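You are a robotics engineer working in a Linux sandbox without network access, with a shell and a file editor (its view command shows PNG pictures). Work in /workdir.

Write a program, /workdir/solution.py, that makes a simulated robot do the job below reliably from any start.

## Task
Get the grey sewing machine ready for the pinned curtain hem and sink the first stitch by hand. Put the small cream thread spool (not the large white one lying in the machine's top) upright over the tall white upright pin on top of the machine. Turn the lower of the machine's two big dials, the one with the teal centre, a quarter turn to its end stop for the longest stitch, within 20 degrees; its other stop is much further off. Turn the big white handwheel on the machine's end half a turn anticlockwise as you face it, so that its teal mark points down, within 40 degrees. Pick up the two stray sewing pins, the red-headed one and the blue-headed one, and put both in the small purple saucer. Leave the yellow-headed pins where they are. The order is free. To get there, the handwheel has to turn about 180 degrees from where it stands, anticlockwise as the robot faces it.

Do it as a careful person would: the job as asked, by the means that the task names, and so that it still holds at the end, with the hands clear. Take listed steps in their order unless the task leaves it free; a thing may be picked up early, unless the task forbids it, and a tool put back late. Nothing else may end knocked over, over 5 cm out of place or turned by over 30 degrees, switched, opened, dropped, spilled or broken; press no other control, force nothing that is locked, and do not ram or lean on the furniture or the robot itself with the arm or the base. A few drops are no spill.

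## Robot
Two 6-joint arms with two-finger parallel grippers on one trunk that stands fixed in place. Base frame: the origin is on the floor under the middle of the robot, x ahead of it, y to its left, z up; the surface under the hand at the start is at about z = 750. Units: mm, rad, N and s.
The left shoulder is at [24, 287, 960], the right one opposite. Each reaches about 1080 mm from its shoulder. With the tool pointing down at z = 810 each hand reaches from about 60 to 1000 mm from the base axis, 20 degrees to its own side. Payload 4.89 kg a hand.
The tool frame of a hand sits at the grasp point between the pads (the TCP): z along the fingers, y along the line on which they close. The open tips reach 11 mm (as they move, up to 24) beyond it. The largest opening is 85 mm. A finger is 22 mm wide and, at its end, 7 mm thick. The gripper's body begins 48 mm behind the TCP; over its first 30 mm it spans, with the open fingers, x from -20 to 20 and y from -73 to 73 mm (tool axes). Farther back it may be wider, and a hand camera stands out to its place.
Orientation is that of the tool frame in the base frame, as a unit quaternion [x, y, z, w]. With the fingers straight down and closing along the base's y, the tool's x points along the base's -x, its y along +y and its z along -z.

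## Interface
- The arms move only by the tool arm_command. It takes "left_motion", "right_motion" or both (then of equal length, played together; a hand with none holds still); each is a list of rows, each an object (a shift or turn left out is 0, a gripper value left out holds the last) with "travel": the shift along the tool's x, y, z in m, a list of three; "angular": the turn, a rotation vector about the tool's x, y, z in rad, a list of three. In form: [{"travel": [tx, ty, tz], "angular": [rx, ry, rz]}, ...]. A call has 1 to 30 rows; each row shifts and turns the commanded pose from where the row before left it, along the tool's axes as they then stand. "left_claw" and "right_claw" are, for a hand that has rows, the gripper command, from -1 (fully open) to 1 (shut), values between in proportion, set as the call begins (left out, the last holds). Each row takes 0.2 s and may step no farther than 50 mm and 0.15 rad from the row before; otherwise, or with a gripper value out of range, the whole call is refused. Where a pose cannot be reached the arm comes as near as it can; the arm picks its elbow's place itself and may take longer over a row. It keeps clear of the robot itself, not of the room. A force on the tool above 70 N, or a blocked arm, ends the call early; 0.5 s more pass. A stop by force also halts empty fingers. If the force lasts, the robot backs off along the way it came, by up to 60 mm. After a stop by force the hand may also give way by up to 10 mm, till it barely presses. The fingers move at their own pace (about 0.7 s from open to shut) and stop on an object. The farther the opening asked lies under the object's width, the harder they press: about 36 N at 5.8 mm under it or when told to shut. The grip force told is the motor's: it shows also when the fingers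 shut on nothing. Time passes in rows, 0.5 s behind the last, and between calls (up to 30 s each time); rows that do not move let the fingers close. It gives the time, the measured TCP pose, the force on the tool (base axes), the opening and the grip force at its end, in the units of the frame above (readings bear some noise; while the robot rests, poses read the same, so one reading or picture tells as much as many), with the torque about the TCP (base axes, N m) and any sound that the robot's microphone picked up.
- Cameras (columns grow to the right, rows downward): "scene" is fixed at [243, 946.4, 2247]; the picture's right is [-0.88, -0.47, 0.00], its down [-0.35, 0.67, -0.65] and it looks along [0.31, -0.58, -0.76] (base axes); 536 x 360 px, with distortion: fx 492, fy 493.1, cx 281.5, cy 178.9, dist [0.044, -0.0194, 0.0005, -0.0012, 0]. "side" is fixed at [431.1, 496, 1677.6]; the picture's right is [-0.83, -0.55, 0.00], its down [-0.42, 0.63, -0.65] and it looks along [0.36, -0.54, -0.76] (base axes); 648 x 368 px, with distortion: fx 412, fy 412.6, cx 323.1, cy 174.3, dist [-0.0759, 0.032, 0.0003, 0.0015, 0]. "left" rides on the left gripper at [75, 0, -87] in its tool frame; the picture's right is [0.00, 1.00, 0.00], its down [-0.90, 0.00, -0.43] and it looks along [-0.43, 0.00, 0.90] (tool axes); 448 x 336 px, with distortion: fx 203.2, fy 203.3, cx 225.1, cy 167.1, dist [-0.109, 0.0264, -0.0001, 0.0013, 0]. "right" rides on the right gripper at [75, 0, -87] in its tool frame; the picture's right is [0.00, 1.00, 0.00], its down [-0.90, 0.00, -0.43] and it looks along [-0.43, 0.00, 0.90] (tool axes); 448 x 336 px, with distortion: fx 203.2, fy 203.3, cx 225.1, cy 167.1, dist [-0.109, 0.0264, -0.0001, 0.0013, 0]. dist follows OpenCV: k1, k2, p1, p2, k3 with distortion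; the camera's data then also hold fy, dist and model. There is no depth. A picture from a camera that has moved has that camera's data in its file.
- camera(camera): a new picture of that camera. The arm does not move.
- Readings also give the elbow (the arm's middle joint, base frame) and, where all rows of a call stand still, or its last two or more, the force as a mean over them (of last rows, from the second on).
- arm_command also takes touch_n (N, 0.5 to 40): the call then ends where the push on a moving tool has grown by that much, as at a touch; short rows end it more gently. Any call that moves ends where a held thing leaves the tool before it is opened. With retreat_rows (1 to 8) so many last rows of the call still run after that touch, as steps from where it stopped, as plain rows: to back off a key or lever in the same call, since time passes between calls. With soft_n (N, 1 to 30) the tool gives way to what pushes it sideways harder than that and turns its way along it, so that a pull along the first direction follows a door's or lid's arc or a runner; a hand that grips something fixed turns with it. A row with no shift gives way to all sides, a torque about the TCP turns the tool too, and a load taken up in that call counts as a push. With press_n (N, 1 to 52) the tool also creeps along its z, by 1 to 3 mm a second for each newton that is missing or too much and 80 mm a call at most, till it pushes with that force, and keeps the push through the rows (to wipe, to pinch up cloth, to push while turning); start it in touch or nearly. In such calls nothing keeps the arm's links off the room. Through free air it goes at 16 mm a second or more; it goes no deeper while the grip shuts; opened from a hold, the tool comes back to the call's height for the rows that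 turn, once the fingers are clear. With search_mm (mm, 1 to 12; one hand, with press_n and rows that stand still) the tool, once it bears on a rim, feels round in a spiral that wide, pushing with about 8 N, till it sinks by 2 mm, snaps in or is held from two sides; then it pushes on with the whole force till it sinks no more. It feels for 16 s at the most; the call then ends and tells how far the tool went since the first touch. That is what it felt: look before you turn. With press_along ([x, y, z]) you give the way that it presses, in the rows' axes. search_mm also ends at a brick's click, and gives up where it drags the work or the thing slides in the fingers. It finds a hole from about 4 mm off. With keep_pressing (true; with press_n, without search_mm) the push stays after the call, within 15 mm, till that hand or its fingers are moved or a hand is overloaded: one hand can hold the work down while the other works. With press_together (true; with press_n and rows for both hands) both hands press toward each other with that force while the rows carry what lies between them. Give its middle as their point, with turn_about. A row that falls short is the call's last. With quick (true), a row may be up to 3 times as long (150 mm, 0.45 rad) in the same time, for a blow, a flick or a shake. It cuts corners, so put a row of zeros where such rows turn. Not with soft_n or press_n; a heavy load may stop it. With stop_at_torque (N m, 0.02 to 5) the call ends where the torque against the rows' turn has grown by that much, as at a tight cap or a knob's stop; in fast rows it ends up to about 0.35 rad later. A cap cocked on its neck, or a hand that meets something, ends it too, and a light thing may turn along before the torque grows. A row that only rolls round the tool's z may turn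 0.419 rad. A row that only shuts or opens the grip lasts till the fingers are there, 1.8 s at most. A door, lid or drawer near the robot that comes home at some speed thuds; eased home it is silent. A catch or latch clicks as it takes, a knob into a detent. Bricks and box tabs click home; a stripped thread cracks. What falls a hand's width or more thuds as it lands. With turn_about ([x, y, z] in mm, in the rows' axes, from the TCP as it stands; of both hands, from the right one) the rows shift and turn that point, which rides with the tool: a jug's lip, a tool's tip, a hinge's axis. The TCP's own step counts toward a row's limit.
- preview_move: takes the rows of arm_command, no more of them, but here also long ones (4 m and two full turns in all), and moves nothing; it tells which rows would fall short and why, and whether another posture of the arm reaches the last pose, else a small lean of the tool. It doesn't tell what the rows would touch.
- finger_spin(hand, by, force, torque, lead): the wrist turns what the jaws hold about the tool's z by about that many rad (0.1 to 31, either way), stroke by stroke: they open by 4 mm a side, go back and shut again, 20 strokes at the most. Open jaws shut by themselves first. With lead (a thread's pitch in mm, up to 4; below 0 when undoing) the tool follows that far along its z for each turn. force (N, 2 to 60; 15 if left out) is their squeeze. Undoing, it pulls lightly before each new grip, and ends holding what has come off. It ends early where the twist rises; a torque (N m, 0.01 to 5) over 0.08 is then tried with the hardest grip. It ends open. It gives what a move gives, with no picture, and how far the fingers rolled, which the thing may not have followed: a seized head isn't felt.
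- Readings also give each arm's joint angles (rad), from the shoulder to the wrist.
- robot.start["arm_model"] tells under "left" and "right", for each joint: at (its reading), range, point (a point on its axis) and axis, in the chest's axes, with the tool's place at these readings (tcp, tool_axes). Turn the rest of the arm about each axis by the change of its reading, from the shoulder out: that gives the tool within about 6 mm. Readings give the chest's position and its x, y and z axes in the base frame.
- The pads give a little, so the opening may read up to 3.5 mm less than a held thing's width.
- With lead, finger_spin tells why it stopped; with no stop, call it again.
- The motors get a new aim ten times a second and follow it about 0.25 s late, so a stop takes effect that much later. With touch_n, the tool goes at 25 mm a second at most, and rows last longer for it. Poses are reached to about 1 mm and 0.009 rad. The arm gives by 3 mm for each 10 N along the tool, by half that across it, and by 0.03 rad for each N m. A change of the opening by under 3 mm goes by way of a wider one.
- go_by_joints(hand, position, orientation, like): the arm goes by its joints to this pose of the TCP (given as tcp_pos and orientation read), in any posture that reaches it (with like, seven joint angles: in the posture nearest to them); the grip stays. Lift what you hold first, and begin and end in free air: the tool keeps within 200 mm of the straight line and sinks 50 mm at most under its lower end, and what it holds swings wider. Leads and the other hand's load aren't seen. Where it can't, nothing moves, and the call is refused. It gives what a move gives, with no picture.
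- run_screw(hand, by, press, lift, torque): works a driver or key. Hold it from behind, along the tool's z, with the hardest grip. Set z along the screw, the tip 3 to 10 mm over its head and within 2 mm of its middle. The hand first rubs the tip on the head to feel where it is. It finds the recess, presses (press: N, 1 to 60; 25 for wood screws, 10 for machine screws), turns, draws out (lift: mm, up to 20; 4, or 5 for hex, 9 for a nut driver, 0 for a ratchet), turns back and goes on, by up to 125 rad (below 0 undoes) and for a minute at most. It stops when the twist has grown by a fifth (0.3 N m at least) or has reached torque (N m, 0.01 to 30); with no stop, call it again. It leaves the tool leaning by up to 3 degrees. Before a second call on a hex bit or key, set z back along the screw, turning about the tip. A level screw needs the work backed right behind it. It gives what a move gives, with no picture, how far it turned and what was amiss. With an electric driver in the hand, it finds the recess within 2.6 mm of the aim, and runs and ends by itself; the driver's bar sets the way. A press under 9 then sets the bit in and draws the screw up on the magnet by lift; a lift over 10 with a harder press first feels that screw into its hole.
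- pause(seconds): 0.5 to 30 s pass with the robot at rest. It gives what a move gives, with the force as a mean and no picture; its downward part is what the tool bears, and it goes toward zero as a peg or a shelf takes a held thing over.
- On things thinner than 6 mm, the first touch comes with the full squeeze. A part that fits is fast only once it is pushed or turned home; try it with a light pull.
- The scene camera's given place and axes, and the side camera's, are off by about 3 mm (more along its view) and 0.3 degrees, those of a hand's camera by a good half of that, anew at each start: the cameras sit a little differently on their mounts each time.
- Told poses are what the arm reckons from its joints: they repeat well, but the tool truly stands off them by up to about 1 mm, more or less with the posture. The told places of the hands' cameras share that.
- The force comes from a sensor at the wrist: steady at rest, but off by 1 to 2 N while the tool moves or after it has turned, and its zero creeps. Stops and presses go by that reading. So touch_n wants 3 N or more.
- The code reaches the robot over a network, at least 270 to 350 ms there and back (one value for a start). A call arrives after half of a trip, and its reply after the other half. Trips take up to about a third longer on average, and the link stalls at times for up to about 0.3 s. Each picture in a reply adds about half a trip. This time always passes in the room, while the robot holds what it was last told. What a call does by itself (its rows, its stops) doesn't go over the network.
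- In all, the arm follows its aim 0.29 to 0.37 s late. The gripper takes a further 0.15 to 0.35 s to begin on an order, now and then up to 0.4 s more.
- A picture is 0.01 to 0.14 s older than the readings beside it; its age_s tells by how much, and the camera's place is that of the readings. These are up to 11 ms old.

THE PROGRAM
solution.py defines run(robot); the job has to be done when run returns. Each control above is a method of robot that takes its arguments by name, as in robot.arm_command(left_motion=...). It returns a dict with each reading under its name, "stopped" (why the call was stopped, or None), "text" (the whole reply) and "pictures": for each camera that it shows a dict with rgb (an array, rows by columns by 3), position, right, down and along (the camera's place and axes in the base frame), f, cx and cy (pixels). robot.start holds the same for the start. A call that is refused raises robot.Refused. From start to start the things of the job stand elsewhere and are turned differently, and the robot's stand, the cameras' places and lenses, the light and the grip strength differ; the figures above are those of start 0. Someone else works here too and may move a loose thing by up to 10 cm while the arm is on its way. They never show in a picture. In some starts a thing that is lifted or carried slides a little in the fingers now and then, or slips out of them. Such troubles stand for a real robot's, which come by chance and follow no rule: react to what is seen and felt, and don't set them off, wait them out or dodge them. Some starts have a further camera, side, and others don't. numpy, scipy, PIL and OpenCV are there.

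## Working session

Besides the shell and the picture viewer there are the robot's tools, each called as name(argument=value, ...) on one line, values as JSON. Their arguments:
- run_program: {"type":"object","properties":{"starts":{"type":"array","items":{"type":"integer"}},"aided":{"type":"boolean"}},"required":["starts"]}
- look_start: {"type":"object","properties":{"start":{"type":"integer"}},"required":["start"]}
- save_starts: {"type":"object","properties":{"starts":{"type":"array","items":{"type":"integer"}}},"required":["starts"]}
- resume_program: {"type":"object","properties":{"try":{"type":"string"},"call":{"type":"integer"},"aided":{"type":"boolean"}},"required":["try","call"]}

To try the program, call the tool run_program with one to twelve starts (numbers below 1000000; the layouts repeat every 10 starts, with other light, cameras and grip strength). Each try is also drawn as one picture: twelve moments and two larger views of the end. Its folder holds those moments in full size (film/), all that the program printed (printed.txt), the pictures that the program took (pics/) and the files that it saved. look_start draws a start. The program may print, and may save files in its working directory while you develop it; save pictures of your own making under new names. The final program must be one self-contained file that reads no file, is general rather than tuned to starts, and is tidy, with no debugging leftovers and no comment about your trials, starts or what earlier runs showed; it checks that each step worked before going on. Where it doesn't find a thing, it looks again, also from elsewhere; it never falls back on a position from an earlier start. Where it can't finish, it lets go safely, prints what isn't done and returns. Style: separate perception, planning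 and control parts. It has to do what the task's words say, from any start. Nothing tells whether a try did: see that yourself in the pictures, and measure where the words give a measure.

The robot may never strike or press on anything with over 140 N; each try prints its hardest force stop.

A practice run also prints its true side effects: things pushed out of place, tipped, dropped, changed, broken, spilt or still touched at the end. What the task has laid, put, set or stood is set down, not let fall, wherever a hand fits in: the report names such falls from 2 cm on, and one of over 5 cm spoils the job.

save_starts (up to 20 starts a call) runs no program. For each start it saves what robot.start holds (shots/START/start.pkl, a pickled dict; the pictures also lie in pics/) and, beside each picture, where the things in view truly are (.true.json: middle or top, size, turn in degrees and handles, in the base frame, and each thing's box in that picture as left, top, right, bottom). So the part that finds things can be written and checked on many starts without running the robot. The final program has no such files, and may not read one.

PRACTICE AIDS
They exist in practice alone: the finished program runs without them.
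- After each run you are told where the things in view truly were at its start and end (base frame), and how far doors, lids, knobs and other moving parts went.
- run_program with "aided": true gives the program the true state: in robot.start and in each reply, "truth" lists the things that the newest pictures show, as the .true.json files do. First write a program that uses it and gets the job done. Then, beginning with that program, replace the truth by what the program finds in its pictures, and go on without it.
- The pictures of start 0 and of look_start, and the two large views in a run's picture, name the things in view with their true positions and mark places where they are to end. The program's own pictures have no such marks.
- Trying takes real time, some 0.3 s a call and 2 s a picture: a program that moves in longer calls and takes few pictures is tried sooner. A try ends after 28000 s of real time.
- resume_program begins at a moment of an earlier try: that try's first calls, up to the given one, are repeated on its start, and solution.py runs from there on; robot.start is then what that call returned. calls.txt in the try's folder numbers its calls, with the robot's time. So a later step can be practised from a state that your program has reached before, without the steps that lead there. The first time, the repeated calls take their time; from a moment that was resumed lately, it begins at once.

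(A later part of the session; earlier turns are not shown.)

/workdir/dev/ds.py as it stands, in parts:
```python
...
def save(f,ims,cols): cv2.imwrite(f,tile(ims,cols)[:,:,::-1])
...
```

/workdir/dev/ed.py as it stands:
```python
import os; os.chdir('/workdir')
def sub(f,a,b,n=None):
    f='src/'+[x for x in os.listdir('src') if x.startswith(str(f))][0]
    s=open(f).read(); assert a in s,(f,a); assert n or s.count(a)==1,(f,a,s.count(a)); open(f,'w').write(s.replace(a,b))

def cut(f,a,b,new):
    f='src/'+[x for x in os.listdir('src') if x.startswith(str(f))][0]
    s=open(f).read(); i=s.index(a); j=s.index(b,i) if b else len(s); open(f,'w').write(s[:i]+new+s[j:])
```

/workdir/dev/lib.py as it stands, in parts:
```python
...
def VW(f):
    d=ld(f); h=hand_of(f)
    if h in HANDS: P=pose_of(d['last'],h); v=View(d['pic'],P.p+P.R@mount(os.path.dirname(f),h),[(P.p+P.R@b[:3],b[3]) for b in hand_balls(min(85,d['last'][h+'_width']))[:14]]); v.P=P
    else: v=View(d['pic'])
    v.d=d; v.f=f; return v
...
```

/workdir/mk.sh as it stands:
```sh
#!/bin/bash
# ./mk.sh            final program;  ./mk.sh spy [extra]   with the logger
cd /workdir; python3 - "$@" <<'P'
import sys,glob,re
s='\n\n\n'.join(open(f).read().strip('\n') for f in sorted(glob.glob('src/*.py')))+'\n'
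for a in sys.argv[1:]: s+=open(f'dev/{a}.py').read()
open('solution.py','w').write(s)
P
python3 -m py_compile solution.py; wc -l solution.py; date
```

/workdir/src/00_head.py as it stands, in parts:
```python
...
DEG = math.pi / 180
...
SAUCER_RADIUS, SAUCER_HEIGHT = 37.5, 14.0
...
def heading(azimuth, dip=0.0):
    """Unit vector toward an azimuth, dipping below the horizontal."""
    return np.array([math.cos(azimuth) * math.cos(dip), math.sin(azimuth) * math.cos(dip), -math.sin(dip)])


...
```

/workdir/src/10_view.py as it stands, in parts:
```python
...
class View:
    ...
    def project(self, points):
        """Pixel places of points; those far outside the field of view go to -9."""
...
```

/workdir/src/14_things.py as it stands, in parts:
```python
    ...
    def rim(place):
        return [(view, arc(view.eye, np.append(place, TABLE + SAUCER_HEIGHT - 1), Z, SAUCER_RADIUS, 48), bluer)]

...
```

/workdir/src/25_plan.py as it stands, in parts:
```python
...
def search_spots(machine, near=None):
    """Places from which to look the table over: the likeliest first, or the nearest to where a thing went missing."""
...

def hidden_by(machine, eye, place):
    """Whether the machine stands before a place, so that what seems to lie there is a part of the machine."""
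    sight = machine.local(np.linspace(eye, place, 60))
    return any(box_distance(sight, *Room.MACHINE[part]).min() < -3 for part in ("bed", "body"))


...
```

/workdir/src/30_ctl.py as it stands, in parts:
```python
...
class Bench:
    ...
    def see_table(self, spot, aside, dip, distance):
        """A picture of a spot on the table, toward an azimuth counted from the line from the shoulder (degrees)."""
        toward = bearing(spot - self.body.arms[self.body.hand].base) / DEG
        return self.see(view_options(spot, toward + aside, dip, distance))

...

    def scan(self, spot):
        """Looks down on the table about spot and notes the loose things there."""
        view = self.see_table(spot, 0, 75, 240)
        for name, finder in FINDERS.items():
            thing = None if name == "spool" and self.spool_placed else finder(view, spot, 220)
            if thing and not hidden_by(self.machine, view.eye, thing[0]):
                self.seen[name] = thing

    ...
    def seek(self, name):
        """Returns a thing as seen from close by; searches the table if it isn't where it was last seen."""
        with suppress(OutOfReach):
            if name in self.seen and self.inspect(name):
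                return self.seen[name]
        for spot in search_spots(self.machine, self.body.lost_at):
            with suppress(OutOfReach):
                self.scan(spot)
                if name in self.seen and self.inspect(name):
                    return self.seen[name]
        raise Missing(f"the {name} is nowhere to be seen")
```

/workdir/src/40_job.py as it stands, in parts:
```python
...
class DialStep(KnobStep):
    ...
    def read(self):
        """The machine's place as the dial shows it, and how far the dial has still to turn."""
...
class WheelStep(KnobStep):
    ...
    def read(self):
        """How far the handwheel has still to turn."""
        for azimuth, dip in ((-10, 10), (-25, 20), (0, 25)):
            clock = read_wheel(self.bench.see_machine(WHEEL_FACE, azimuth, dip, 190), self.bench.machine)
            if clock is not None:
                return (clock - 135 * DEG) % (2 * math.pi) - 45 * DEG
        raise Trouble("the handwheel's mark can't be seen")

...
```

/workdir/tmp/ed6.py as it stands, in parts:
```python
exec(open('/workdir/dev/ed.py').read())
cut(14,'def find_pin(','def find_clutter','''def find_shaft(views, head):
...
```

```bash
cd /workdir; cat dev/neardish.py; cat dev/lib.py | head -60; grep -n "PRINT\|DROP" runs/021_start23/log.txt | head; sed -n 1,200p runs/021_start23/log.txt | grep -v "None" | cut -c1-170 | sed -n 30,110p
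```

```text
# practice only: lets pins go beside the teal dish or the saucer, and runs the pin step alone
_lay=PinsStep.lay_in_saucer; _st={'n':0}
def lay_in_saucer(self):
    _st['n']+=1
    if _st['n']>2: return _lay(self)
    b,body=self.bench,self.body; rng=np.random.default_rng(int(body.robot.start['left_tcp_pos'][0]*10)+_st['n']+50)
    c,r,az=(np.array(_st['dish'],float),52,rng.uniform(-150,-40)) if _st['n']==1 else ((b.seen.get('saucer') or b.seek('saucer')).foot,37.5,rng.uniform(0,360))
    head=c+(r+rng.uniform(3,14))*heading(az*DEG); head[2]=TABLE+23
    if _st['n']==1 and rng.uniform()<.6: head=b.machine.place([rng.uniform(90,165),rng.uniform(200,450),23])
    want=(az+rng.uniform(-100,100))*DEG; opts=[]
    for a in range(0,360,10):
        for t in range(-40,41,5):
            R=leaning(a*DEG,t*DEG); P=Pose(head-R@body.held.head+max(0,-39*(R@body.held.shaft)[2]-10)*Z,R); opts.append(Option(abs(wrap(bearing(R@body.held.shaft)-want))/DEG+abs(t),[P,shifted(P,20*Z)]))
    P=b.choose(opts,11,0)[0]; b.go(shifted(P,20*Z)); body.line(P); log('DROP',head-c)
    body.lost_at=head; body.let_go(11,shifted(P,20*Z)); raise Trouble('dropped on purpose')
PinsStep.lay_in_saucer=lay_in_saucer
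_cam=Spy.camera
def camera(s,camera):
    r=_cam(s,camera)
    for t in r.get('truth') or []:
        if t['name']=='pin dish':
            if _st.get('dish')!=t['centre']: log('DISH',t['centre'])
            _st['dish']=t['centre']
    return r
Spy.camera=camera
for _c in(DialStep,WheelStep,SpoolStep): _c.carry_out=lambda s:'-'
_p2=print
def print(*a):
    if not a[0].endswith('-'): _p2(*a)

def _sp(s):
    s.bench.use('left'); s.bench.seek('spool'); s.bench.spool_placed=True; return '-'
SpoolStep.carry_out=_sp
import sys,glob,types
sys.path.insert(0,'/workdir/dev')
from ds import *
for _f in sorted(glob.glob('/workdir/src/*.py')): exec(compile(open(_f).read(),_f,'exec'))
def pose_of(r,h): return Pose(np.array(r[h+'_tcp_pos'],float),Rotation.from_quat(r[h+'_orientation']).as_matrix())
def hand_of(f): return f[:-4].split('_')[-1]
def truth(d,name): return [t for t in d['truth'] or [] if t['name']==name]
OFF={0:(0,0),1:(-100,-100),2:(-50,-50),3:(0,0),4:(0,0),5:(0,0),6:(0,0),7:(50,0),8:(-50,-50),9:(0,-50)}
def num(r): return int(re.search(r'start(\d+)',r)[1])
def trueM(n): return Machine(792+OFF[n%10][0],-241+OFF[n%10][1],-.18)
def draw(view,pts,sc=4,pad=15,gamma=.8,col=(255,0,0),box=None):
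    rgb=view.rgb; uv=view.project(np.concatenate([np.reshape(p,(-1,3)) for p in pts]))
    lo=np.maximum(uv.min(0)-pad,0).astype(int); hi=(uv.max(0)+pad).astype(int)
    if box is not None: lo,hi=np.array(box[:2]),np.array(box[2:])
    im=cv2.resize((255*(rgb[lo[1]:hi[1],lo[0]:hi[0]]/255)**gamma).astype(np.uint8),None,fx=sc,fy=sc,interpolation=cv2.INTER_CUBIC)
    for u in uv: cv2.circle(im,tuple(np.round((u-lo+.5)*sc-.5).astype(int).tolist()),1,col,-1)
    return im
_mounts={}
def mount(run,h):
    k=(run,h)
    if k not in _mounts:
        ms=[]
        for f in sorted(glob.glob(f'{run}/v*_{h}.pkl')):
            d=ld(f)
            if d['last'] and d['last'][h+'_width']>84:
                m=find_mount(d['pic'],pose_of(d['last'],h))
                if m is not None: ms.append(m)
            if len(ms)>=2: break
        _mounts[k]=np.mean(ms,0) if ms else CAMERA_AT
    return _mounts[k]
def VW(f):
    d=ld(f); h=hand_of(f)
    if h in HANDS: P=pose_of(d['last'],h); v=View(d['pic'],P.p+P.R@mount(os.path.dirname(f),h),[(P.p+P.R@b[:3],b[3]) for b in hand_balls(min(85,d['last'][h+'_width']))[:14]]); v.P=P
    else: v=View(d['pic'])
    v.d=d; v.f=f; return v
class _H:
    def hit(self, pixels, height):
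        """Where the lines of sight of pixels meet the level plane at height."""
        flat = cv2.undistortPointsIter(np.asarray(pixels, float).reshape(-1, 1, 2), self.lens, self.bend, None, None,
                                       (cv2.TERM_CRITERIA_COUNT, 20, 0))[:, 0]
        rays = np.column_stack([flat, np.ones(len(flat))]) @ self.axes
        return self.eye + rays * ((height - self.eye[2]) / np.minimum(rays[:, 2:], -1e-3))

View.hit=_H.hit
47:DROP [-29.14719345 -55.63058141  14.        ]
50:PRINT Working on both stray pins in the saucer: dropped on purpose
72:DROP [41.50461191 -6.1129922  23.        ]
75:PRINT Working on both stray pins in the saucer: dropped on purpose
211:PRINT Working on both stray pins in the saucer: the blue pin is nowhere to be seen
298:PRINT Working on both stray pins in the saucer: the blue pin is nowhere to be seen
300:PRINT Not done: both stray pins in the saucer, since the blue pin is nowhere to be seen
# take.study.seek.inspect.see 14 [('spool', [850.0, -10.0, 778.0], -89.0, 0), ('aucer', [771.0, 67.0, 757.0], -150.0, 0)]
     red pin  [[824.87, 235.88, 752.0], [0.22, 0.97, -0.0]]
# take.study 15 [('spool', [850.0, -10.0, 778.0], -89.0, 0), ('aucer', [771.0, 67.0, 757.0], -150.0, 0)]
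16 28.7 take.go L 13 {'claw': 0.29} [826.2, 239.9, 810.3] F [-1.5, 4.6, 0.2] T [-0.58, -0.08, 0.0] w 29.9 0.0  
# take.last_look 17 [('spool', [850.0, -10.0, 778.0], -89.0, 0), ('aucer', [771.0, 67.0, 757.0], -150.0, 0)]
     red pin  [[825.6, 235.96, 752.0], [0.19, 0.98, -0.0]]
18 30.9 take.grip L 1 {'claw': 0.76} [826.1, 239.9, 810.2] F [-1.2, 4.6, 0.1] T [-0.59, -0.03, 0.01] w 10.0 0.0  
19 33.2 take.touch_down.feel L 6 {'touch_n': 4} [825.2, 239.5, 780.2] F [0.1, -0.1, 0.8] T [0.02, -0.01, 0.01] w 10.0 0.0  
20 35.8 take.touch_down.feel L 10 {'touch_n': 3} [826.0, 239.7, 774.2] F [0.0, 0.0, 0.3] T [0.0, 0.01, 0.02] w 10.0 0.0 STOP 9 (left hand): the force on the tool changed 
21 36.9 take.line L 1  [826.0, 239.7, 774.2] F [0.0, 0.1, -0.1] T [-0.01, 0.0, 0.01] w 10.0 0.0  
22 38.5 take.grip L 1 {'claw': 1.0} [826.0, 239.7, 774.2] F [0.3, 0.5, 0.3] T [-0.08, 0.03, 0.02] w 3.6 17.1  
23 40.2 take.line L 4  [826.2, 240.3, 811.1] F [-0.1, -0.3, -0.4] T [0.02, 0.0, 0.0] w 3.6 17.4  
24 45.4 lay_in_saucer.go L 21  [667.4, 256.4, 815.0] F [2.8, -8.2, -1.5] T [1.03, 0.18, -0.03] w 3.6 16.6  
25 46.5 lay_in_saucer.line L 1  [667.4, 255.6, 795.8] F [2.8, -8.7, -0.4] T [1.11, 0.16, -0.03] w 3.6 17.2  
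DROP [-29.14719345 -55.63058141  14.        ]
26 48.1 lay_in_saucer.let_go.grip L 1 {'claw': 0.74} [667.2, 255.6, 795.6] F [2.7, -8.7, -0.9] T [1.1, 0.16, 0.0] w 10.9 0.0  
27 49.3 lay_in_saucer.let_go.line L 1  [667.8, 255.8, 815.2] F [2.4, -9.0, -1.5] T [1.14, 0.12, -0.04] w 10.9 0.0  
PRINT Working on both stray pins in the saucer: dropped on purpose
28 51.9 missing.seek.inspect.see.go L 8 {'claw': -1.0} [772.4, 66.6, 811.6] F [2.2, -6.0, -0.7] T [0.75, 0.15, 0.0] w 85.2 0.0  
# missing.seek.inspect.see 29 [('spool', [850.0, -10.0, 778.0], -89.0, 0), ('aucer', [771.0, 67.0, 757.0], -150.0, 0)]
     saucer  [[770.72, 67.08, 750.0]]
# missing 30 [('spool', [850.0, -10.0, 778.0], -89.0, 0), ('aucer', [771.0, 67.0, 757.0], -150.0, 0)]
31 55.2 take.study.seek.inspect.see.go L 6 {'claw': -1.0} [762.9, 238.8, 813.3] F [1.5, -5.4, -0.3] T [0.68, 0.07, -0.01] w 85.2 0.1  
# take.study.seek.inspect.see 32 [('spool', [850.0, -10.0, 778.0], -89.0, 0), ('aucer', [771.0, 67.0, 757.0], -150.0, 0)]
     blue pin  [[758.96, 238.35, 752.0], [0.72, -0.69, -0.0]]
# take.study 33 [('spool', [850.0, -10.0, 778.0], -89.0, 0), ('aucer', [771.0, 67.0, 757.0], -150.0, 0)]
34 58.3 take.go L 5 {'claw': 0.29} [761.9, 235.4, 809.7] F [2.2, -7.3, -0.8] T [0.92, 0.12, -0.01] w 29.9 0.1  
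# take.last_look 35 [('spool', [850.0, -10.0, 778.0], -89.0, 0), ('aucer', [771.0, 67.0, 757.0], -150.0, 0)]
     blue pin  [[759.21, 238.33, 752.0], [0.69, -0.72, -0.0]]
36 60.4 take.grip L 1 {'claw': 0.76} [761.9, 235.2, 809.9] F [2.3, -7.4, -0.7] T [0.93, 0.15, -0.03] w 10.0 0.0  
37 62.7 take.touch_down.feel L 6 {'touch_n': 4} [762.0, 234.9, 780.9] F [0.0, 0.3, 0.1] T [-0.04, 0.0, 0.04] w 10.0 0.0  
38 65.6 take.touch_down.feel L 11 {'touch_n': 3} [762.1, 235.0, 774.3] F [-0.1, 0.0, 0.7] T [0.03, -0.02, 0.02] w 10.0 0.0 STOP 11 (left hand): the force on the tool chan
39 66.8 take.line L 1  [762.2, 235.0, 774.3] F [-0.1, 0.0, 0.5] T [0.0, -0.01, 0.02] w 10.0 0.0  
40 68.5 take.grip L 1 {'claw': 1.0} [762.2, 235.0, 774.4] F [-0.2, 0.0, 0.6] T [0.01, -0.04, 0.02] w 3.6 16.9  
41 70.4 take.line L 4  [761.5, 235.7, 810.4] F [-0.2, 0.1, -0.3] T [-0.01, -0.06, 0.0] w 3.6 16.9  
42 73.5 lay_in_saucer.go L 10  [816.7, 62.0, 815.4] F [-1.4, 4.3, 0.4] T [-0.54, -0.09, 0.01] w 3.6 17.2  
43 74.7 lay_in_saucer.line L 1  [816.6, 62.2, 795.3] F [-1.3, 3.8, 0.7] T [-0.48, -0.09, 0.03] w 3.6 17.1  
DROP [41.50461191 -6.1129922  23.        ]
44 76.7 lay_in_saucer.let_go.grip L 1 {'claw': 0.74} [816.5, 62.3, 795.5] F [-1.2, 4.2, 0.6] T [-0.54, -0.06, 0.02] w 10.9 0.1  
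45 77.9 lay_in_saucer.let_go.line L 1  [816.7, 62.4, 815.2] F [-1.1, 4.2, 0.4] T [-0.51, -0.08, -0.01] w 10.9 0.1  
PRINT Working on both stray pins in the saucer: dropped on purpose
46 80.3 missing.seek.inspect.see.go L 7 {'claw': -1.0} [772.4, 65.7, 811.2] F [0.1, 0.9, 0.5] T [-0.08, 0.03, 0.01] w 85.2 0.1  
# missing.seek.inspect.see 47 [('spool', [850.0, -10.0, 778.0], -89.0, 0), ('aucer', [771.0, 67.0, 757.0], -150.0, 0)]
     saucer  [[770.78, 67.55, 750.0]]
# missing 48 [('spool', [850.0, -10.0, 778.0], -89.0, 0), ('aucer', [771.0, 67.0, 757.0], -150.0, 0)]
49 83.3 take.study.seek.scan.see.go L 5 {'claw': -1.0} [807.7, 62.5, 882.7] F [-1.2, 0.5, -0.5] T [-0.02, -0.17, 0.0] w 85.2 0.1  
# take.study.seek.scan.see 50 [('spool', [850.0, -10.0, 778.0], -89.0, 0), ('aucer', [771.0, 67.0, 757.0], -150.0, 0)]
     saucer  [[771.14, 67.23, 750.0]]
51 85.3 take.study.seek.scan.see.go L 2 {'claw': -1.0} [819.9, 25.8, 880.4] F [0.2, 0.7, -0.2] T [-0.09, 0.04, -0.03] w 85.2 0.1  
# take.study.seek.scan.see 52 [('spool', [850.0, -10.0, 778.0], -89.0, 0), ('aucer', [771.0, 67.0, 757.0], -150.0, 0)]
     saucer  [[771.51, 67.27, 750.0]]
53 88.0 take.study.seek.scan.see.go L 5 {'claw': -1.0} [727.1, 118.8, 881.1] F [-0.6, 0.3, -0.4] T [-0.01, -0.1, 0.0] w 85.2 0.0  
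# take.study.seek.scan.see 54 [('spool', [850.0, -10.0, 778.0], -89.0, 0), ('aucer', [771.0, 67.0, 757.0], -150.0, 0)]
     saucer  [[770.46, 67.77, 750.0]]
     red pin  [[666.61, 259.39, 752.0], [0.34, -0.94, -0.0]]
55 90.8 take.study.seek.inspect.see.go L 6 {'claw': -1.0} [668.7, 258.4, 815.1] F [-0.5, 1.4, 0.3] T [-0.15, -0.06, -0.02] w 85.2 0.2  
# take.study.seek.inspect.see 56 [('spool', [850.0, -10.0, 778.0], -89.0, 0), ('aucer', [771.0, 67.0, 757.0], -150.0, 0)]
     red pin  [[666.39, 259.71, 752.0], [0.36, -0.93, -0.0]]
# take.study 57 [('spool', [850.0, -10.0, 778.0], -89.0, 0), ('aucer', [771.0, 67.0, 757.0], -150.0, 0)]
58 94.3 take.slide_clear.go L 3 {'claw': 0.98} [672.5, 243.4, 810.0] F [-1.2, 3.0, -0.1] T [-0.39, -0.1, 0.0] w 0.0 12.4  
59 96.5 take.slide_clear.touch_down.feel L 6 {'touch_n': 4} [673.1, 242.4, 780.2] F [0.1, -0.3, 0.6] T [0.05, 0.02, 0.01] w 0.0 12.5  
60 99.0 take.slide_clear.touch_down.feel L 10 {'touch_n': 3} [673.3, 242.3, 775.6] F [-0.4, 0.0, 0.3] T [-0.02, -0.07, 0.01] w 0.0 12.1 STOP 8 (left hand): the force on t
61 101.6 take.slide_clear L 8 {'press_n': 4} [662.4, 224.0, 775.4] F [0.8, 1.4, 2.5] T [-0.06, 0.02, -0.02] w 0.0 11.4  
62 103.1 take.slide_clear.line L 3  [661.3, 223.6, 809.1] F [-0.1, 0.0, -0.8] T [-0.03, -0.03, -0.02] w 0.0 12.7  
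63 104.8 take.study.seek.inspect.see.go L 3 {'claw': -1.0} [668.5, 259.2, 813.2] F [0.7, -0.8, -1.0] T [0.08, 0.06, -0.01] w 85.2 0.0  
# take.study.seek.inspect.see 64 [('spool', [850.0, -10.0, 778.0], -89.0, 0), ('aucer', [771.0, 67.0, 757.0], -150.0, 0)]
     red pin  [[655.16, 241.11, 752.0], [0.34, -0.94, -0.0]]
# take.study 65 [('spool', [850.0, -10.0, 778.0], -89.0, 0), ('aucer', [771.0, 67.0, 757.0], -150.0, 0)]
66 108.5 take.go L 8 {'claw': 0.29} [656.6, 237.0, 810.1] F [0.9, -4.9, -1.2] T [0.63, 0.03, -0.02] w 29.9 0.0  
# take.last_look 67 [('spool', [850.0, -10.0, 778.0], -89.0, 0), ('aucer', [771.0, 67.0, 757.0], -150.0, 0)]
     red pin  [[655.2, 241.1, 752.0], [0.33, -0.95, -0.0]]
68 110.6 take.grip L 1 {'claw': 0.76} [656.7, 236.9, 810.1] F [1.3, -4.4, -1.2] T [0.58, 0.06, -0.02] w 10.0 0.1  
69 112.8 take.touch_down.feel L 6 {'touch_n': 4} [656.3, 237.7, 781.0] F [-0.3, 0.3, 0.3] T [-0.07, -0.03, 0.03] w 10.0 0.0  
70 115.5 take.touch_down.feel L 11 {'touch_n': 3} [656.7, 237.7, 774.3] F [0.1, 0.2, 0.4] T [-0.04, -0.02, 0.0] w 10.0 0.0 STOP 9 (left hand): the force on the tool chang
71 116.7 take.line L 1  [656.7, 237.7, 774.3] F [0.1, 0.2, -0.1] T [-0.03, -0.01, -0.01] w 10.0 0.0  
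72 118.2 take.grip L 1 {'claw': 1.0} [656.7, 237.7, 774.4] F [0.1, 0.2, -0.1] T [-0.01, -0.01, 0.0] w 3.6 16.7  
73 120.1 take.line L 4  [656.1, 237.9, 811.2] F [0.4, 0.1, -1.0] T [-0.01, 0.07, -0.01] w 3.6 16.6  
74 124.0 lay_in_saucer.lay_in_saucer.go L 9  [766.5, 72.6, 813.7] F [-1.2, 3.3, -0.1] T [-0.41, -0.08, 0.01] w 3.6 16.9  
# lay_in_saucer.lay_in_saucer 75 [('spool', [850.0, -10.0, 778.0], -89.0, 0), ('aucer', [771.0, 67.0, 757.0], -150.0, 0)]
     saucer  [[770.44, 67.57, 750.0]]
76 126.6 lay_in_saucer.lay_in_saucer.feel L 6 {'touch_n': 3} [764.2, 73.5, 786.8] F [0.4, -0.3, 0.1] T [0.04, 0.03, 0.01] w 3.6 16.5  
```

```bash
cd /workdir; cat src/10_view.py src/12_find.py src/13_read.py src/20_kin.py
```

```text
# ======================================================================================
# Perception
# ======================================================================================

SHAFT_WAYS = np.array([heading(azimuth * DEG) for azimuth in range(360)])

# Points on a thing's outline and, for each, the way out of the thing, square to the line of sight.
Outline = namedtuple("Outline", "points out")


class View:
    """A picture and the geometry of the camera that took it; fingers lists balls (centre, radius) that cover those in it."""

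    def __init__(self, picture, eye=None, fingers=()):
        self.fingers = list(fingers)
        self.rgb = cv2.GaussianBlur(np.asarray(picture["rgb"], np.float32), (0, 0), 0.6)
        self.eye = np.asarray(picture["position"] if eye is None else eye, float)
        self.axes = unit(np.array([picture["right"], picture["down"], picture["along"]], float))
        self.focal = float(picture["f"])
        self.lens = np.array([[self.focal, 0, picture["cx"]], [0, picture.get("fy", self.focal), picture["cy"]], [0, 0, 1]])
        self.bend = np.asarray(picture.get("dist", np.zeros(5)), float)

    def project(self, points):
        """Pixel places of points; those far outside the field of view go to -9."""
        local = (points - self.eye) @ self.axes.T
        x, y = np.moveaxis(local[..., :2] / np.maximum(local[..., 2:], 1e-3), -1, 0)
        k1, k2, p1, p2, k3 = self.bend
        r = x * x + y * y
        gain = 1 + r * (k1 + r * (k2 + r * k3))
        bent = np.stack([x * gain + 2 * p1 * x * y + p2 * (r + 2 * x * x), y * gain + 2 * p2 * x * y + p1 * (r + 2 * y * y)], -1)
        return np.where(r[..., None] < 3, bent * np.diag(self.lens)[:2] + self.lens[:2, 2], -9)

    def colours(self, points):
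        """Red, green and blue where the points show; NaN outside the picture."""
        pixels = self.project(points).astype(np.float32).reshape(-1, 2)
        sheet = np.resize(pixels, (len(pixels) // 512 + 1, 512, 2))
        found = cv2.remap(self.rgb, sheet, None, cv2.INTER_LINEAR, borderValue=(math.nan,) * 3)
        return found.reshape(-1, 3)[:len(pixels)].reshape(np.shape(points))

    def tones(self, points):
        """Colours as logarithms, so that their differences don't depend on the light."""
        return np.log(self.colours(points) + 10)

    def in_line(self, points, balls, margin):
        """For each point: whether its line of sight passes within margin of one of the balls."""
        rays = unit(points - self.eye)
        return np.any([np.linalg.norm(np.cross(centre - self.eye, rays), axis=-1) < radius + margin for centre, radius in balls], axis=0)

    def pixel_size(self, points):
        return np.linalg.norm(points - self.eye, axis=-1, keepdims=True) / self.focal

    def steps(self, outline, offsets, gap):
        """The relative fall in colour from inside to outside, over gap pixels, at pixel offsets across the outline."""
        across = (outline.out * self.pixel_size(outline.points))[..., None, :]
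        inside, outside = (self.colours(outline.points[..., None, :] + across * (np.asarray(offsets) + side)[:, None])
                           for side in (-gap / 2, gap / 2))
        return np.nan_to_num((inside - outside) / ((inside + outside).mean(axis=-2, keepdims=True) / 2 + 20))


def brighter(step):
    return np.maximum(step.mean(axis=-1), 0)


def darker(step):
    return brighter(-step)


def different(step):
    return np.sqrt(np.square(step).mean(axis=-1) + 3 * step.var(axis=-1))


def joined(*outlines):
    return Outline(*(np.concatenate(part, axis=-2) for part in zip(*outlines)))


def outline_along(eye, points, tangents, outward):
    out = unit(np.cross(tangents, points - eye))
    return Outline(points, out * np.sign(np.sum(out * outward, axis=-1, keepdims=True)))


def segment(eye, a, b, outward, count):
    a, b, outward = (np.asarray(v, float)[..., None, :] for v in (a, b, outward))
    return outline_along(eye, a + (b - a) * np.linspace(0.1, 0.9, count)[:, None], b - a, outward)


def toward_eye(eye, centre, axis):
    """The way from an axis to the eye, square to that axis, and the way square to both."""
    side = unit(np.cross(axis, eye - centre) + 1e-9)
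    return np.cross(side, axis), side


def arc(eye, centre, axis, radius, count, first=-180, last=180):
    """Part of a circle; its angles (degrees) count from the side that is nearest to the eye."""
    near, side = (v[..., None, :] for v in toward_eye(eye, centre, axis))
    angles = (first + (last - first) * (np.arange(count)[:, None] + 0.5) / count) * DEG
    radial = np.cos(angles) * near + np.sin(angles) * side
    return outline_along(eye, centre[..., None, :] + radius * radial, np.cos(angles) * side - np.sin(angles) * near, radial)


def flanks(eye, a, b, radius, count):
    """The two straight sides of a cylinder from a to b."""
    near, side = toward_eye(eye, a, unit(b - a))
    lean = radius / np.maximum(np.sum((eye - a) * near, axis=-1, keepdims=True), 2 * radius)
    ways = [lean * near + sign * np.sqrt(1 - lean ** 2) * side for sign in (1, -1)]
    return joined(*(segment(eye, a + radius * way, b + radius * way, way, count) for way in ways))


def edge_score(view, outline, kind, gap):
    """From 0 to 1: how well the picture bears out each of a stack of outlines."""
    return np.tanh(kind(view.steps(outline, [0], gap))[..., 0] / 0.25).mean(axis=-1)


def grid(*ranges):
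    return np.stack(np.meshgrid(*ranges, indexing="ij"), axis=-1).reshape(-1, len(ranges))


def fit(model, guess, spread, reaches=(5, 3, 2, 2)):
    """Adjusts parameters until the model's outlines lie on edges of the pictures.

    model(parameters) lists (view, outline, kind of edge); spread is how well guess is known.
    Returns the parameters and the share of the outline that ends on an edge.
    """
    guess = best = np.asarray(guess, float)
    for reach in reaches:
        offsets, found = np.arange(-reach, reach + 0.01, 0.25), []
        for view, outline, kind in model(best):
            strength = kind(view.steps(outline, offsets, 2))
            peak = (strength * np.exp(-0.5 * (offsets / reach) ** 2)).argmax(axis=1)
            height = strength[np.arange(len(peak)), peak]
            crest = np.maximum(strength - 0.75 * height[:, None], 0) * (np.abs(offsets - offsets[peak, None]) <= 1.5) + 1e-9
            edge = outline.points + outline.out * view.pixel_size(outline.points) * (crest @ offsets / crest.sum(axis=1))[:, None]
            found.append((unit(edge - view.eye), np.tanh((height / 0.1) ** 2)))
        trust = np.concatenate([weight for _, weight in found])

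        def misses(parameters):
            return np.concatenate([view.focal * np.sum(outline.out * (rays - unit(outline.points - view.eye)), axis=1)
                                   for (view, outline, _), (rays, _) in zip(model(parameters), found)])

        for _ in range(4):
            miss = misses(best)
            slopes = np.column_stack([(misses(best + nudge) - miss) * 100 for nudge in np.diag(spread) / 100])
            weighted = slopes.T * trust / (1 + (miss / (0.3 * reach)) ** 2)
            best = best - spread * np.linalg.solve(weighted @ slopes + np.eye(len(best)), weighted @ miss + (best - guess) / spread)
    return best, float(np.mean(trust * (np.abs(misses(best)) < 1.0)))


def find_mount(picture, pose):
    """The true place of a hand's camera in the tool frame, from how the open gripper shows in its picture."""
    edges = [((8.9, 0, -50.3), (8.9, 8, -48.1), Z, 6), ((8.9, 8, -48.1), (8.9, 15.6, -48.1), Z, 6),
             ((8.9, 15.6, -48.1), (8.9, 15.6, -50.7), Y, 4), ((19.8, 17.7, -63.4), (19.8, 31.2, -47.8), -Y, 12),
             ((-10.5, 42.5, -24.4), (-10.5, 42.5, 10.2), -X, 8), ((-10.5, 42.5, 10.2), (11.3, 42.6, 10.1), Z, 6)]
    view = View(picture, pose.p + pose.R @ CAMERA_AT)
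    points, out = joined(*(segment(CAMERA_AT, side * a, side * b, side * outward, count)
                           for side in (X + Y + Z, X - Y + Z) for a, b, outward, count in edges))

    def gripper(mount):
        return Outline(view.eye + (points - mount[..., None, :]) @ pose.R.T, out @ pose.R.T)

    mounts = CAMERA_AT + grid(*[np.arange(-5, 5.1)] * 3)
    guess = mounts[edge_score(view, gripper(mounts), darker, 5).argmax()]
    mount, support = fit(lambda mount: [(view, gripper(mount), darker)], guess, np.full(3, 3.0), (4, 2, 2))
    return mount if support > 0.7 else None


def tealer(step):
    return np.maximum(-step[..., 0], 0)


def level_sheet(centre, half, step, height):
    """A square of points on a level plane: looked up in a picture, they give a view from straight above."""
    x, y = np.meshgrid(*[np.arange(-half, half + step / 2, step)] * 2)
    return np.stack([centre[0] + x, centre[1] + y, np.full(x.shape, float(height))], axis=-1)


def smooth(image, sigma):
    known = np.isfinite(image)
    total, weight = (cv2.GaussianBlur(part.astype(np.float32), (0, 0), sigma) for part in (np.where(known, image, 0), known))
    return np.where(known, total / np.maximum(weight, 1e-6), np.nan)


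def around(image, radius, count=12):
    """For each pixel, the values on a ring about it, stacked along a new first axis."""
    height, width = image.shape
    edge = math.ceil(radius)
    padded = np.pad(image, edge, constant_values=np.nan)
    shifts = [np.round(edge + radius * heading(2 * math.pi * k / count)[:2]).astype(int) for k in range(count)]
    return np.array([padded[row:row + height, column:column + width] for row, column in shifts])


def peaks(sheet, response, least, count):
    """The highest local maxima of response, as (place on the sheet, value)."""
    response = np.nan_to_num(response, nan=-9).astype(np.float32)
    top = (response > least) & (response == cv2.dilate(response, np.ones((9, 9))))
    return sorted(zip(sheet[top], response[top]), key=lambda peak: -peak[1])[:count]


def knob_edges(view, face, outward, radius, depth, collar):
    """The far rim of a knob's white face, and the near rim of its teal collar or, without one, of its own back."""
    return [(view, arc(view.eye, face, outward, radius, 14, 95, 265), brighter),
            (view, arc(view.eye, face - depth * outward, outward, collar or radius, 10, -60, 60), tealer if collar else brighter)]


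def wheel_edges(view, machine):
    return knob_edges(view, machine.place(WHEEL_FACE + 1.4 * X), -machine.u, WHEEL_RADIUS, 23.5, None)


def dial_edges(view, machine):
    hub = arc(view.eye, machine.place(DIAL_FACE + 1.2 * Y), machine.v, DIAL_HUB_RADIUS, 14)
    return knob_edges(view, machine.place(DIAL_FACE), machine.v, DIAL_RADIUS - 0.9, 23.4, 36.8) + [(view, hub, tealer)]


def post_edges(view, machine):
    return [(view, flanks(view.eye, machine.place(POST_SEAT + 12 * Z), machine.place(POST_TIP), POST_RADIUS, 7), brighter)]


def seat_edges(view, machine):
    """The spool's post with the felt disc at its foot, as they show from close above."""
    felt = arc(view.eye, machine.place(POST_SEAT - 0.7 * Z), Z, FELT_RADIUS, 16, -150, 150)
    return post_edges(view, machine) + [(view, felt, brighter)]


def machine_edges(view, machine):
    upper_dial = knob_edges(view, machine.place(UPPER_DIAL_FACE), machine.v, UPPER_DIAL_RADIUS, 24.0, 28.4)
    return wheel_edges(view, machine) + dial_edges(view, machine) + upper_dial + post_edges(view, machine)


def fit_machine(sights, guess, reaches=(3, 2, 2)):
    """Refines the machine's place from (view, edge model) pairs. Returns it with the fit's support."""
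    def model(place):
        return [part for view, edges in sights for part in edges(view, Machine(*place))]

    place, support = fit(model, [*guess.origin[:2], guess.yaw, TABLE], np.array([15, 15, 0.15, 0.5]), reaches)
    return Machine(*place), support


def refit_machine(view, edges, guess):
    """The machine's place as a close look at one part gives it; the guess where that part isn't clear."""
    machine, support = fit_machine([(view, edges)], guess, (5, 3, 2))
    return machine if support > 0.7 else guess


def find_machine(view, centre, half):
    """Looks for the dial's teal hub with the other knobs around it, anywhere in a square of the table."""
    sheet = level_sheet(centre, half, 2.5, TABLE + DIAL_FACE[2])
    teal = view.tones(sheet) @ [-1, 0.5, 0.5]
    trials = []
    for hub, _ in peaks(sheet, smooth(teal, 2) - smooth(teal, 7), 0.05, 12):
        for yaw in bearing(view.eye - hub) - np.arange(10, 171, 5) * DEG:
            machine = Machine(*(hub - turn(Z, yaw) @ (DIAL_FACE + 3 * Y))[:2], wrap(yaw))
            score = sum(edge_score(view, outline, kind, 4) * len(outline.points) for _, outline, kind in machine_edges(view, machine))
            trials.append((score, machine))
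    trials.sort(key=lambda trial: -trial[0])
    fits = [fit_machine([(view, machine_edges)], machine, (4, 2, 2)) for _, machine in trials[:2]]
    machine, support = max(fits, key=lambda result: result[1], default=(None, 0))
    return machine if support > 0.72 else None


def clock_face(face, outward, radii):
    """Points on a knob's face by clock angle (whole degrees, clockwise from the top) and radius."""
    return face + (turn(-outward, np.arange(360) * DEG) @ Z)[:, None] * np.asarray(radii)[:, None]


def read_dial(view, machine):
    """Clock angle of the dial's last numeral, or None. Five numerals stand 60 degrees apart; the sixth place is blank."""
    light = view.tones(clock_face(machine.place(DIAL_FACE), machine.v, np.arange(20, 26.1))).mean(axis=(1, 2))
    ink = gaussian_filter1d(light, 16, mode="wrap") - gaussian_filter1d(light, 5, mode="wrap")
    places = np.array([np.roll(ink, -60 * k) for k in range(6)])
    match = np.nan_to_num(places[:5].min(axis=0) + places[:5].mean(axis=0) - np.maximum(places[5], 0))
    return wrap(match.argmax() * DEG) if match.max() > 0.06 else None


def read_wheel(view, machine):
    """Clock angle of the teal mark in the handwheel's hollow face, or None."""
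    teal = view.tones(clock_face(machine.place(WHEEL_FACE), -machine.u, np.arange(14, 22.1))).mean(axis=1) @ [-1, 0.3, 0.3]
    match = np.nan_to_num(gaussian_filter1d(teal, 3, mode="wrap") - gaussian_filter1d(teal, 15, mode="wrap"))
    return wrap(match.argmax() * DEG) if match.max() > 0.06 else None


# ======================================================================================
# Planning
# ======================================================================================

DOWN = np.diag([-1.0, 1.0, -1.0])
PARKED = np.array([-0.05, -0.45, 1.45, 1.0, 1.57, 0.0])
CLOSE_SIDES = ((0, 63), (0, 90), (-45, 60), (45, 60))  # from where to look at a thing on the table: degrees aside and down

Option = namedtuple("Option", "cost poses")


def tip_reach(width):
    """How far the fingertips stand beyond the TCP; they swing on 57.5 mm links."""
    return math.sqrt(57.5 ** 2 - (width / 2 - 5.5) ** 2) - 33.0


def leaning(azimuth, tilt, roll=0.0):
    """Tool axes, tilted from straight down toward an azimuth; at roll 0 the camera is behind."""
    return turn(Z, azimuth) @ turn(Y, -tilt) @ DOWN @ turn(Z, roll)


def viewing(target, azimuth, dip, distance, roll=0.0):
    """The pose from which the hand's camera looks at target."""
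    R = turn(heading(azimuth, dip), roll) @ leaning(azimuth, math.pi / 2 - dip - CAMERA_PITCH)
    return Pose(target - distance * heading(azimuth, dip) - R @ CAMERA_AT, R)


def between(a, b, step=15.0, twist=0.06):
    """Poses along the straight way from a to b, without a."""
    spin = Rotation.from_matrix(a.R.T @ b.R).as_rotvec()
    n = max(1, math.ceil(np.linalg.norm(b.p - a.p) / step), math.ceil(np.linalg.norm(spin) / twist))
    parts = np.arange(1, n + 1) / n
    turns = Rotation.from_rotvec(np.outer(parts, spin)).as_matrix()
    return [Pose(a.p + t * (b.p - a.p), a.R @ R) for t, R in zip(parts, turns)]


def hand_balls(width):
    """Balls (x, y, z, radius in the tool frame) that cover the hand; the fingers' come first."""
    tip, half = tip_reach(width), width / 2
    finger = [(6.5, half + 3.5, tip - 4.5, 4.5), (-6.5, half + 3.5, tip - 4.5, 4.5), (0, half + 5, tip - 16, 10),
              (0, half + 7, tip - 31, 12), (0, half + 14, tip - 50, 19), (0, 0.4 * half + 38, -58, 21), (0, 40, -80, 21)]
    body = [(0, 0, -85, 36), (0, 0, -112, 43), (0, 0, -145, 44), (0, 0, -180, 44), (0, 0, -215, 44), (0, 0, -255, 44),
            (-42, 0, -102, 28), (55, 0, -113, 20), (81, 10, -100, 23), (81, -10, -100, 23)]
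    return np.array([(x, side * y, z, r) for x, y, z, r in finger for side in (1, -1)] + body, float)


class Arm:
    """Kinematics of one arm, elbow up. The left arm is reckoned as the mirror image of the right."""
    UPPER, FORE, SIDE, WRIST, HAND = 425.0, 392.0, 134.0, 100.0, 242.0

    def __init__(self, hand, start):
        model = start["arm_model"][hand]
        self.mirror = np.array([1.0, -1.0 if hand == "left" else 1.0, 1.0])
        self.base = np.add(start["chest position"], model["point"][0])
        self.low, self.high = (np.delete(model["range"], 2, axis=0) + [0.12, -0.12]).T
        self.low[2], self.high[2] = 0.13, 2.6
        self.low[4], self.high[4] = 0.35, 2.65

    def joints(self, poses):
        """Joint angles for each pose; NaN where it is out of reach."""
        p = (np.array([pose.p for pose in poses]) - self.base) * self.mirror
        R = np.array([pose.R for pose in poses]) * np.outer(self.mirror, self.mirror)
        wrist = p - self.HAND * R[:, :, 2]
        radius = np.hypot(wrist[:, 0], wrist[:, 1])
        with np.errstate(invalid="ignore"):
            pan = np.arctan2(wrist[:, 1], wrist[:, 0]) - np.arcsin(np.minimum(self.SIDE / radius, 1))
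            R = turn(Z, -pan) @ R
            swing = np.arccos(np.clip(R[:, 1, 2], -1, 1))
            pitch = np.arctan2(-R[:, 0, 2], -R[:, 2, 2])
            out = np.sqrt(radius ** 2 - self.SIDE ** 2) - self.WRIST * np.cos(pitch)
            up = wrist[:, 2] + self.WRIST * np.sin(pitch)
            elbow = np.arccos((out ** 2 + up ** 2 - self.UPPER ** 2 - self.FORE ** 2) / (2 * self.UPPER * self.FORE))
        lift = np.arctan2(out, up) - np.arctan2(self.FORE * np.sin(elbow), self.UPPER + self.FORE * np.cos(elbow))
        rest = (turn(Y, pitch) @ turn(X, math.pi / 2 - swing) @ DOWN).transpose(0, 2, 1) @ R
        q = np.column_stack([pan, lift, elbow, lift + elbow - pitch, swing, np.arctan2(rest[:, 1, 0], rest[:, 0, 0])])
        q[~np.all((q >= self.low) & (q <= self.high), axis=1)] = np.nan
        return q

    def _chain(self, q):
        """Elbow, wrist joint, wrist centre and the arm plane's normal (mirrored, from the base), and the tool axes."""
        pan = turn(Z, q[:, 0])
        pitch = pan @ turn(Y, q[:, 1] + q[:, 2] - q[:, 3])
        elbow = self.UPPER * (pan @ turn(Y, q[:, 1]))[:, :, 2]
        knuckle = elbow + self.FORE * (pan @ turn(Y, q[:, 1] + q[:, 2]))[:, :, 2]
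        wrist = knuckle + self.SIDE * pan[:, :, 1] + self.WRIST * pitch[:, :, 0]
        return elbow, knuckle, wrist, pan[:, :, 1], pitch @ turn(X, math.pi / 2 - q[:, 4]) @ DOWN @ turn(Z, q[:, 5])

    def poses(self, q):
        _, _, wrist, _, R = self._chain(np.atleast_2d(q))
        p = self.base + (wrist + self.HAND * R[:, :, 2]) * self.mirror
        return [Pose(*pose) for pose in zip(p, R * np.outer(self.mirror, self.mirror))]

    def balls(self, q, width):
        """Centres (posture by ball by 3) and radii of balls that cover the hand, then the arm's links."""
        elbow, knuckle, wrist, side, R = self._chain(np.atleast_2d(q))
        hand = hand_balls(width)
        centres = [(wrist + self.HAND * R[:, :, 2])[:, None] + np.einsum("nij,kj->nki", R, hand[:, :3])]
        radii = [hand[:, 3]]
        for a, b, radius, count in ((knuckle + 134 * side, wrist, 46, 4), (knuckle - 28 * side, knuckle + 95 * side, 50, 4),
                                    (elbow + 7 * side, knuckle + 7 * side, 42, 14), (elbow + 20 * side, elbow + 150 * side, 62, 4),
                                    (138 * side, elbow + 138 * side, 55, 9)):
            centres.append(a[:, None] + np.linspace(0, 1, count)[:, None] * (b - a)[:, None])
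            radii.append(np.full(count, radius))
        return self.base + np.concatenate(centres, axis=1) * self.mirror, np.concatenate(radii)

    def strain(self, q):
        """A cost for postures with a joint near its limit or a far-turned wrist."""
        to_limit = np.minimum(q - self.low, self.high - q).min(axis=-1)
        return 50 * np.maximum(0, 0.15 - to_limit) + np.abs(q[..., 5]) + np.abs(q[..., 4] - math.pi / 2)


def box_distance(points, low, high):
    outside = np.maximum(np.asarray(low) - points, points - np.asarray(high))
    return np.linalg.norm(np.maximum(outside, 0), axis=-1) + np.minimum(outside.max(axis=-1), 0)


class Room:
    """What one arm has to keep clear of: table, machine, the things behind it, loose things and the other arm."""
    MACHINE = {"bed": ((0, -62, 0), (328, 93, 85)), "body": ((0, -62, 0), (332, 54, 286)),
               "wheel": ((-28, -34, 192), (0, 34, 260)), "dial": ((36, 54, 98), (105, 81, 168)),
               "upper dial": ((36, 54, 202), (89, 74, 254)), "winder": ((5, -5, 286), (95, 28, 307)),
               "large spool": ((75, -58, 286), (285, 28, 307)), "post": ((33, -39, 286), (41, -31, 346)),
               "plug": ((-110, -60, 0), (0, -10, 50)), "hem": ((185, 54, 0), (380, 170, 85)),
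               "levers": ((180, 54, 200), (330, 72, 270))}
    SPOOL_ON_POST = {"post": ((22, -50, 286), (52, -20, 346))}
    # The monitor and the dress forms stand in a row behind the machine, square to the table.
    BACKDROP_TURN = 10.3 * DEG
    BACKDROP = (((-432, -290, 0), (20, -150, 427)), ((-325, -290, 0), (-90, -95, 25)), ((20, -600, 0), (400, -190, 480)))
    FINGERS, HAND = 14, 24

    def __init__(self, arm, machine, other_balls, loose=(), spool_placed=False, touching=None):
        self.arm, self.machine, self.other = arm, machine, other_balls
        self.loose = list(loose)
        self.boxes = {**self.MACHINE, **(self.SPOOL_ON_POST if spool_placed else {})}
        self.boxes.pop(touching, None)

    def gaps(self, q, width):
        """Free space around each ball of the arm, posture by ball."""
        centres, radii = self.arm.balls(q, width)
        gap = centres[..., 2] - TABLE
        gap[:, self.FINGERS:] -= 20
        if self.machine is not None:
            local = self.machine.local(centres)
            square = local @ turn(Z, self.BACKDROP_TURN)
            for points, boxes in ((local, self.boxes.values()), (square, self.BACKDROP)):
                for low, high in boxes:
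                    gap = np.minimum(gap, box_distance(points, low, high))
        for centre, radius in self.loose:
            gap = np.minimum(gap, np.linalg.norm(centres - centre, axis=-1) - radius)
        others, other_radii = self.other
        apart = cdist(centres.reshape(-1, 3), others[0]) - other_radii - 25
        gap = np.minimum(gap, apart.min(axis=1).reshape(gap.shape))
        camera, forearm = slice(self.HAND - 2, self.HAND), slice(self.HAND + 4, self.HAND + 22)
        own = np.linalg.norm(centres[:, camera, None] - centres[:, None, forearm], axis=-1) - radii[forearm]
        gap[:, camera] = np.minimum(gap[:, camera], own.min(axis=2))
        return gap - radii

    def slack(self, poses, width, finger_gap=2.0):
        """By how much a run of poses keeps more than the needed distance; -inf if the arm can't follow it."""
        q = self.arm.joints(poses)
        if np.isnan(q).any() or np.abs(np.diff(q, axis=0)).max(initial=0) > 1.2:
            return -math.inf
        gap = self.gaps(q, width).min(axis=0)
        return min(gap[:self.FINGERS].min() - finger_gap, gap[self.FINGERS:self.HAND].min() - 8, gap[self.HAND:].min() - 20)

    def choose(self, options, width, finger_gap=2.0):
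        """The cheapest Option that the arm can follow, or None; tight spots and strained postures cost extra."""
        if not options:
            return None
        q = self.arm.joints([pose for option in options for pose in option.poses]).reshape(len(options), -1, 6)
        costs = np.array([option.cost for option in options]) + self.arm.strain(q).max(axis=1)
        best = None
        for index in np.argsort(costs):
            if np.isnan(costs[index]) or (best is not None and costs[index] >= best.cost):
                break
            slack = self.slack(options[index].poses, width, finger_gap)
            cost = costs[index] + 0.5 * max(0.0, 12 - slack)
            if slack >= 0 and (best is None or cost < best.cost):
                best = Option(cost, options[index].poses)
        return best

    def route(self, start, goal, width, margin):
        """A list of postures whose straight joins keep clear of the room, or None."""
        ends = self.gaps(np.array([start, goal]), width)

        def free(a, b):
            q = np.linspace(a, b, 2 + int(np.abs(b - a).max() / 0.03))
            need = np.full((len(q), ends.shape[1]), margin)
            for end, gap in zip((start, goal), ends):
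                need = np.minimum(need, gap - 3 + 40 * np.abs(q - end)[:, :3].max(axis=1, keepdims=True))
            return bool(np.all(self.gaps(q, width) >= need))

        if free(start, goal):
            return [start, goal]
        random = np.random.default_rng(0)

        def near(centre, spread):
            q = centre + spread * (random.normal(size=6) * [0.6, 0.6, 0.8, 0.8, 0.6, 0] - [0, 0.8, 0, 0, 0, 0])
            return np.clip(q, self.arm.low, self.arm.high)

        exits, entries = [start], [goal]
        for spread in np.linspace(0.1, 0.7, 150):
            part = random.uniform(0, 0.5)
            a, b = near(start + part * (goal - start), spread), near(goal + part * (start - goal), spread)
            if free(start, a):
                exits.append(a)
                for entry in [goal] + entries[:0:-1][:4]:
                    if free(a, entry):
                        return [start, a, entry, goal]
            if free(b, goal):
                entries.append(b)
                for way_out in [start] + exits[:0:-1][:4]:
                    if free(way_out, b):
                        return [start, way_out, b, goal]
        return None
```

```bash
cd /workdir/tmp; cat > g1.py <<'P'
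import sys; sys.path.insert(0,'/workdir/dev')
from lib import *
fs=sorted(glob.glob('/workdir/runs/021_start23/v*_*.pkl'))
ims=[]
c=np.array([812.,61,752])
for f in fs:
    n=int(os.path.basename(f)[1:4])
    if n<46: continue
    v=VW(f); uv=v.project(c)
    if 30<uv[0]<418 and 30<uv[1]<306 and np.linalg.norm(v.eye-c)<290:
        x,y=uv.astype(int)
        im=cv2.resize(np.asarray(v.d['pic']['rgb'])[y-30:y+30,x-30:x+30],None,fx=4,fy=4,interpolation=cv2.INTER_CUBIC).copy()
        cv2.putText(im,f"{n} {np.round(v.eye-c).astype(int)}",(2,12),0,.45,(255,0,0),1)
        ims.append(im)
ims=ims[:15]
while len(ims)%5: ims.append(0*ims[0])
from PIL import Image
Image.fromarray(np.vstack([np.hstack(ims[i:i+5]) for i in range(0,len(ims),5)])).save('z.png')
P
OMP_NUM_THREADS=1 python3 g1.py
```

```text
(no output)
```

View /workdir/tmp/z.png

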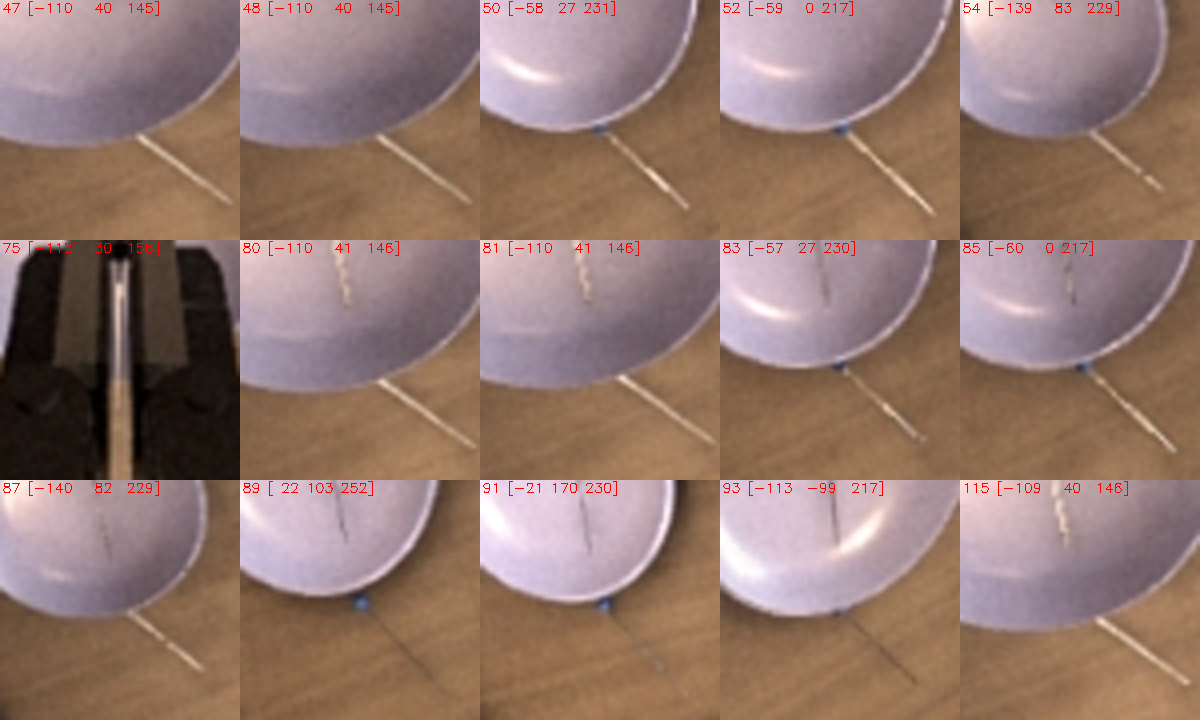

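```bash
cd /workdir; cp -r src tmp/src_022; python3 - <<'P'
exec(open('/workdir/dev/ed.py').read())
sub(30,'''    def scan(self, spot):
        """Looks down on the table about spot and notes the loose things there."""
        view = self.see_table(spot, 0, 75, 240)''','''    def scan(self, spot, dip=75, distance=240):
        """Looks down on the table about spot and notes the loose things there."""
        view = self.see_table(spot, 0, dip, distance)''')
sub(30,'''        for spot in search_spots(self.machine, self.body.lost_at):
            with suppress(OutOfReach):
                self.scan(spot)
''','''        looks = [partial(self.scan, spot) for spot in search_spots(self.machine, self.body.lost_at)]
        if "saucer" in self.seen:
            looks += [partial(self.scan, spot, 90, 170) for spot in spots_around(self.seen["saucer"])]
        for look in looks:
            with suppress(OutOfReach):
                look()
''')
sub(25,'''def hidden_by(machine, eye, place):''','''def spots_around(saucer):
    """Places from above which the table shows under the saucer's rim."""
    return [saucer.foot + (SAUCER_RADIUS + 45) * heading(azimuth * DEG) for azimuth in range(0, 360, 60)]


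def hidden_by(machine, eye, place):''')
P
./mk.sh spy neardish
```

```text
1762 solution.py
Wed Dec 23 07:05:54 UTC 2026
```

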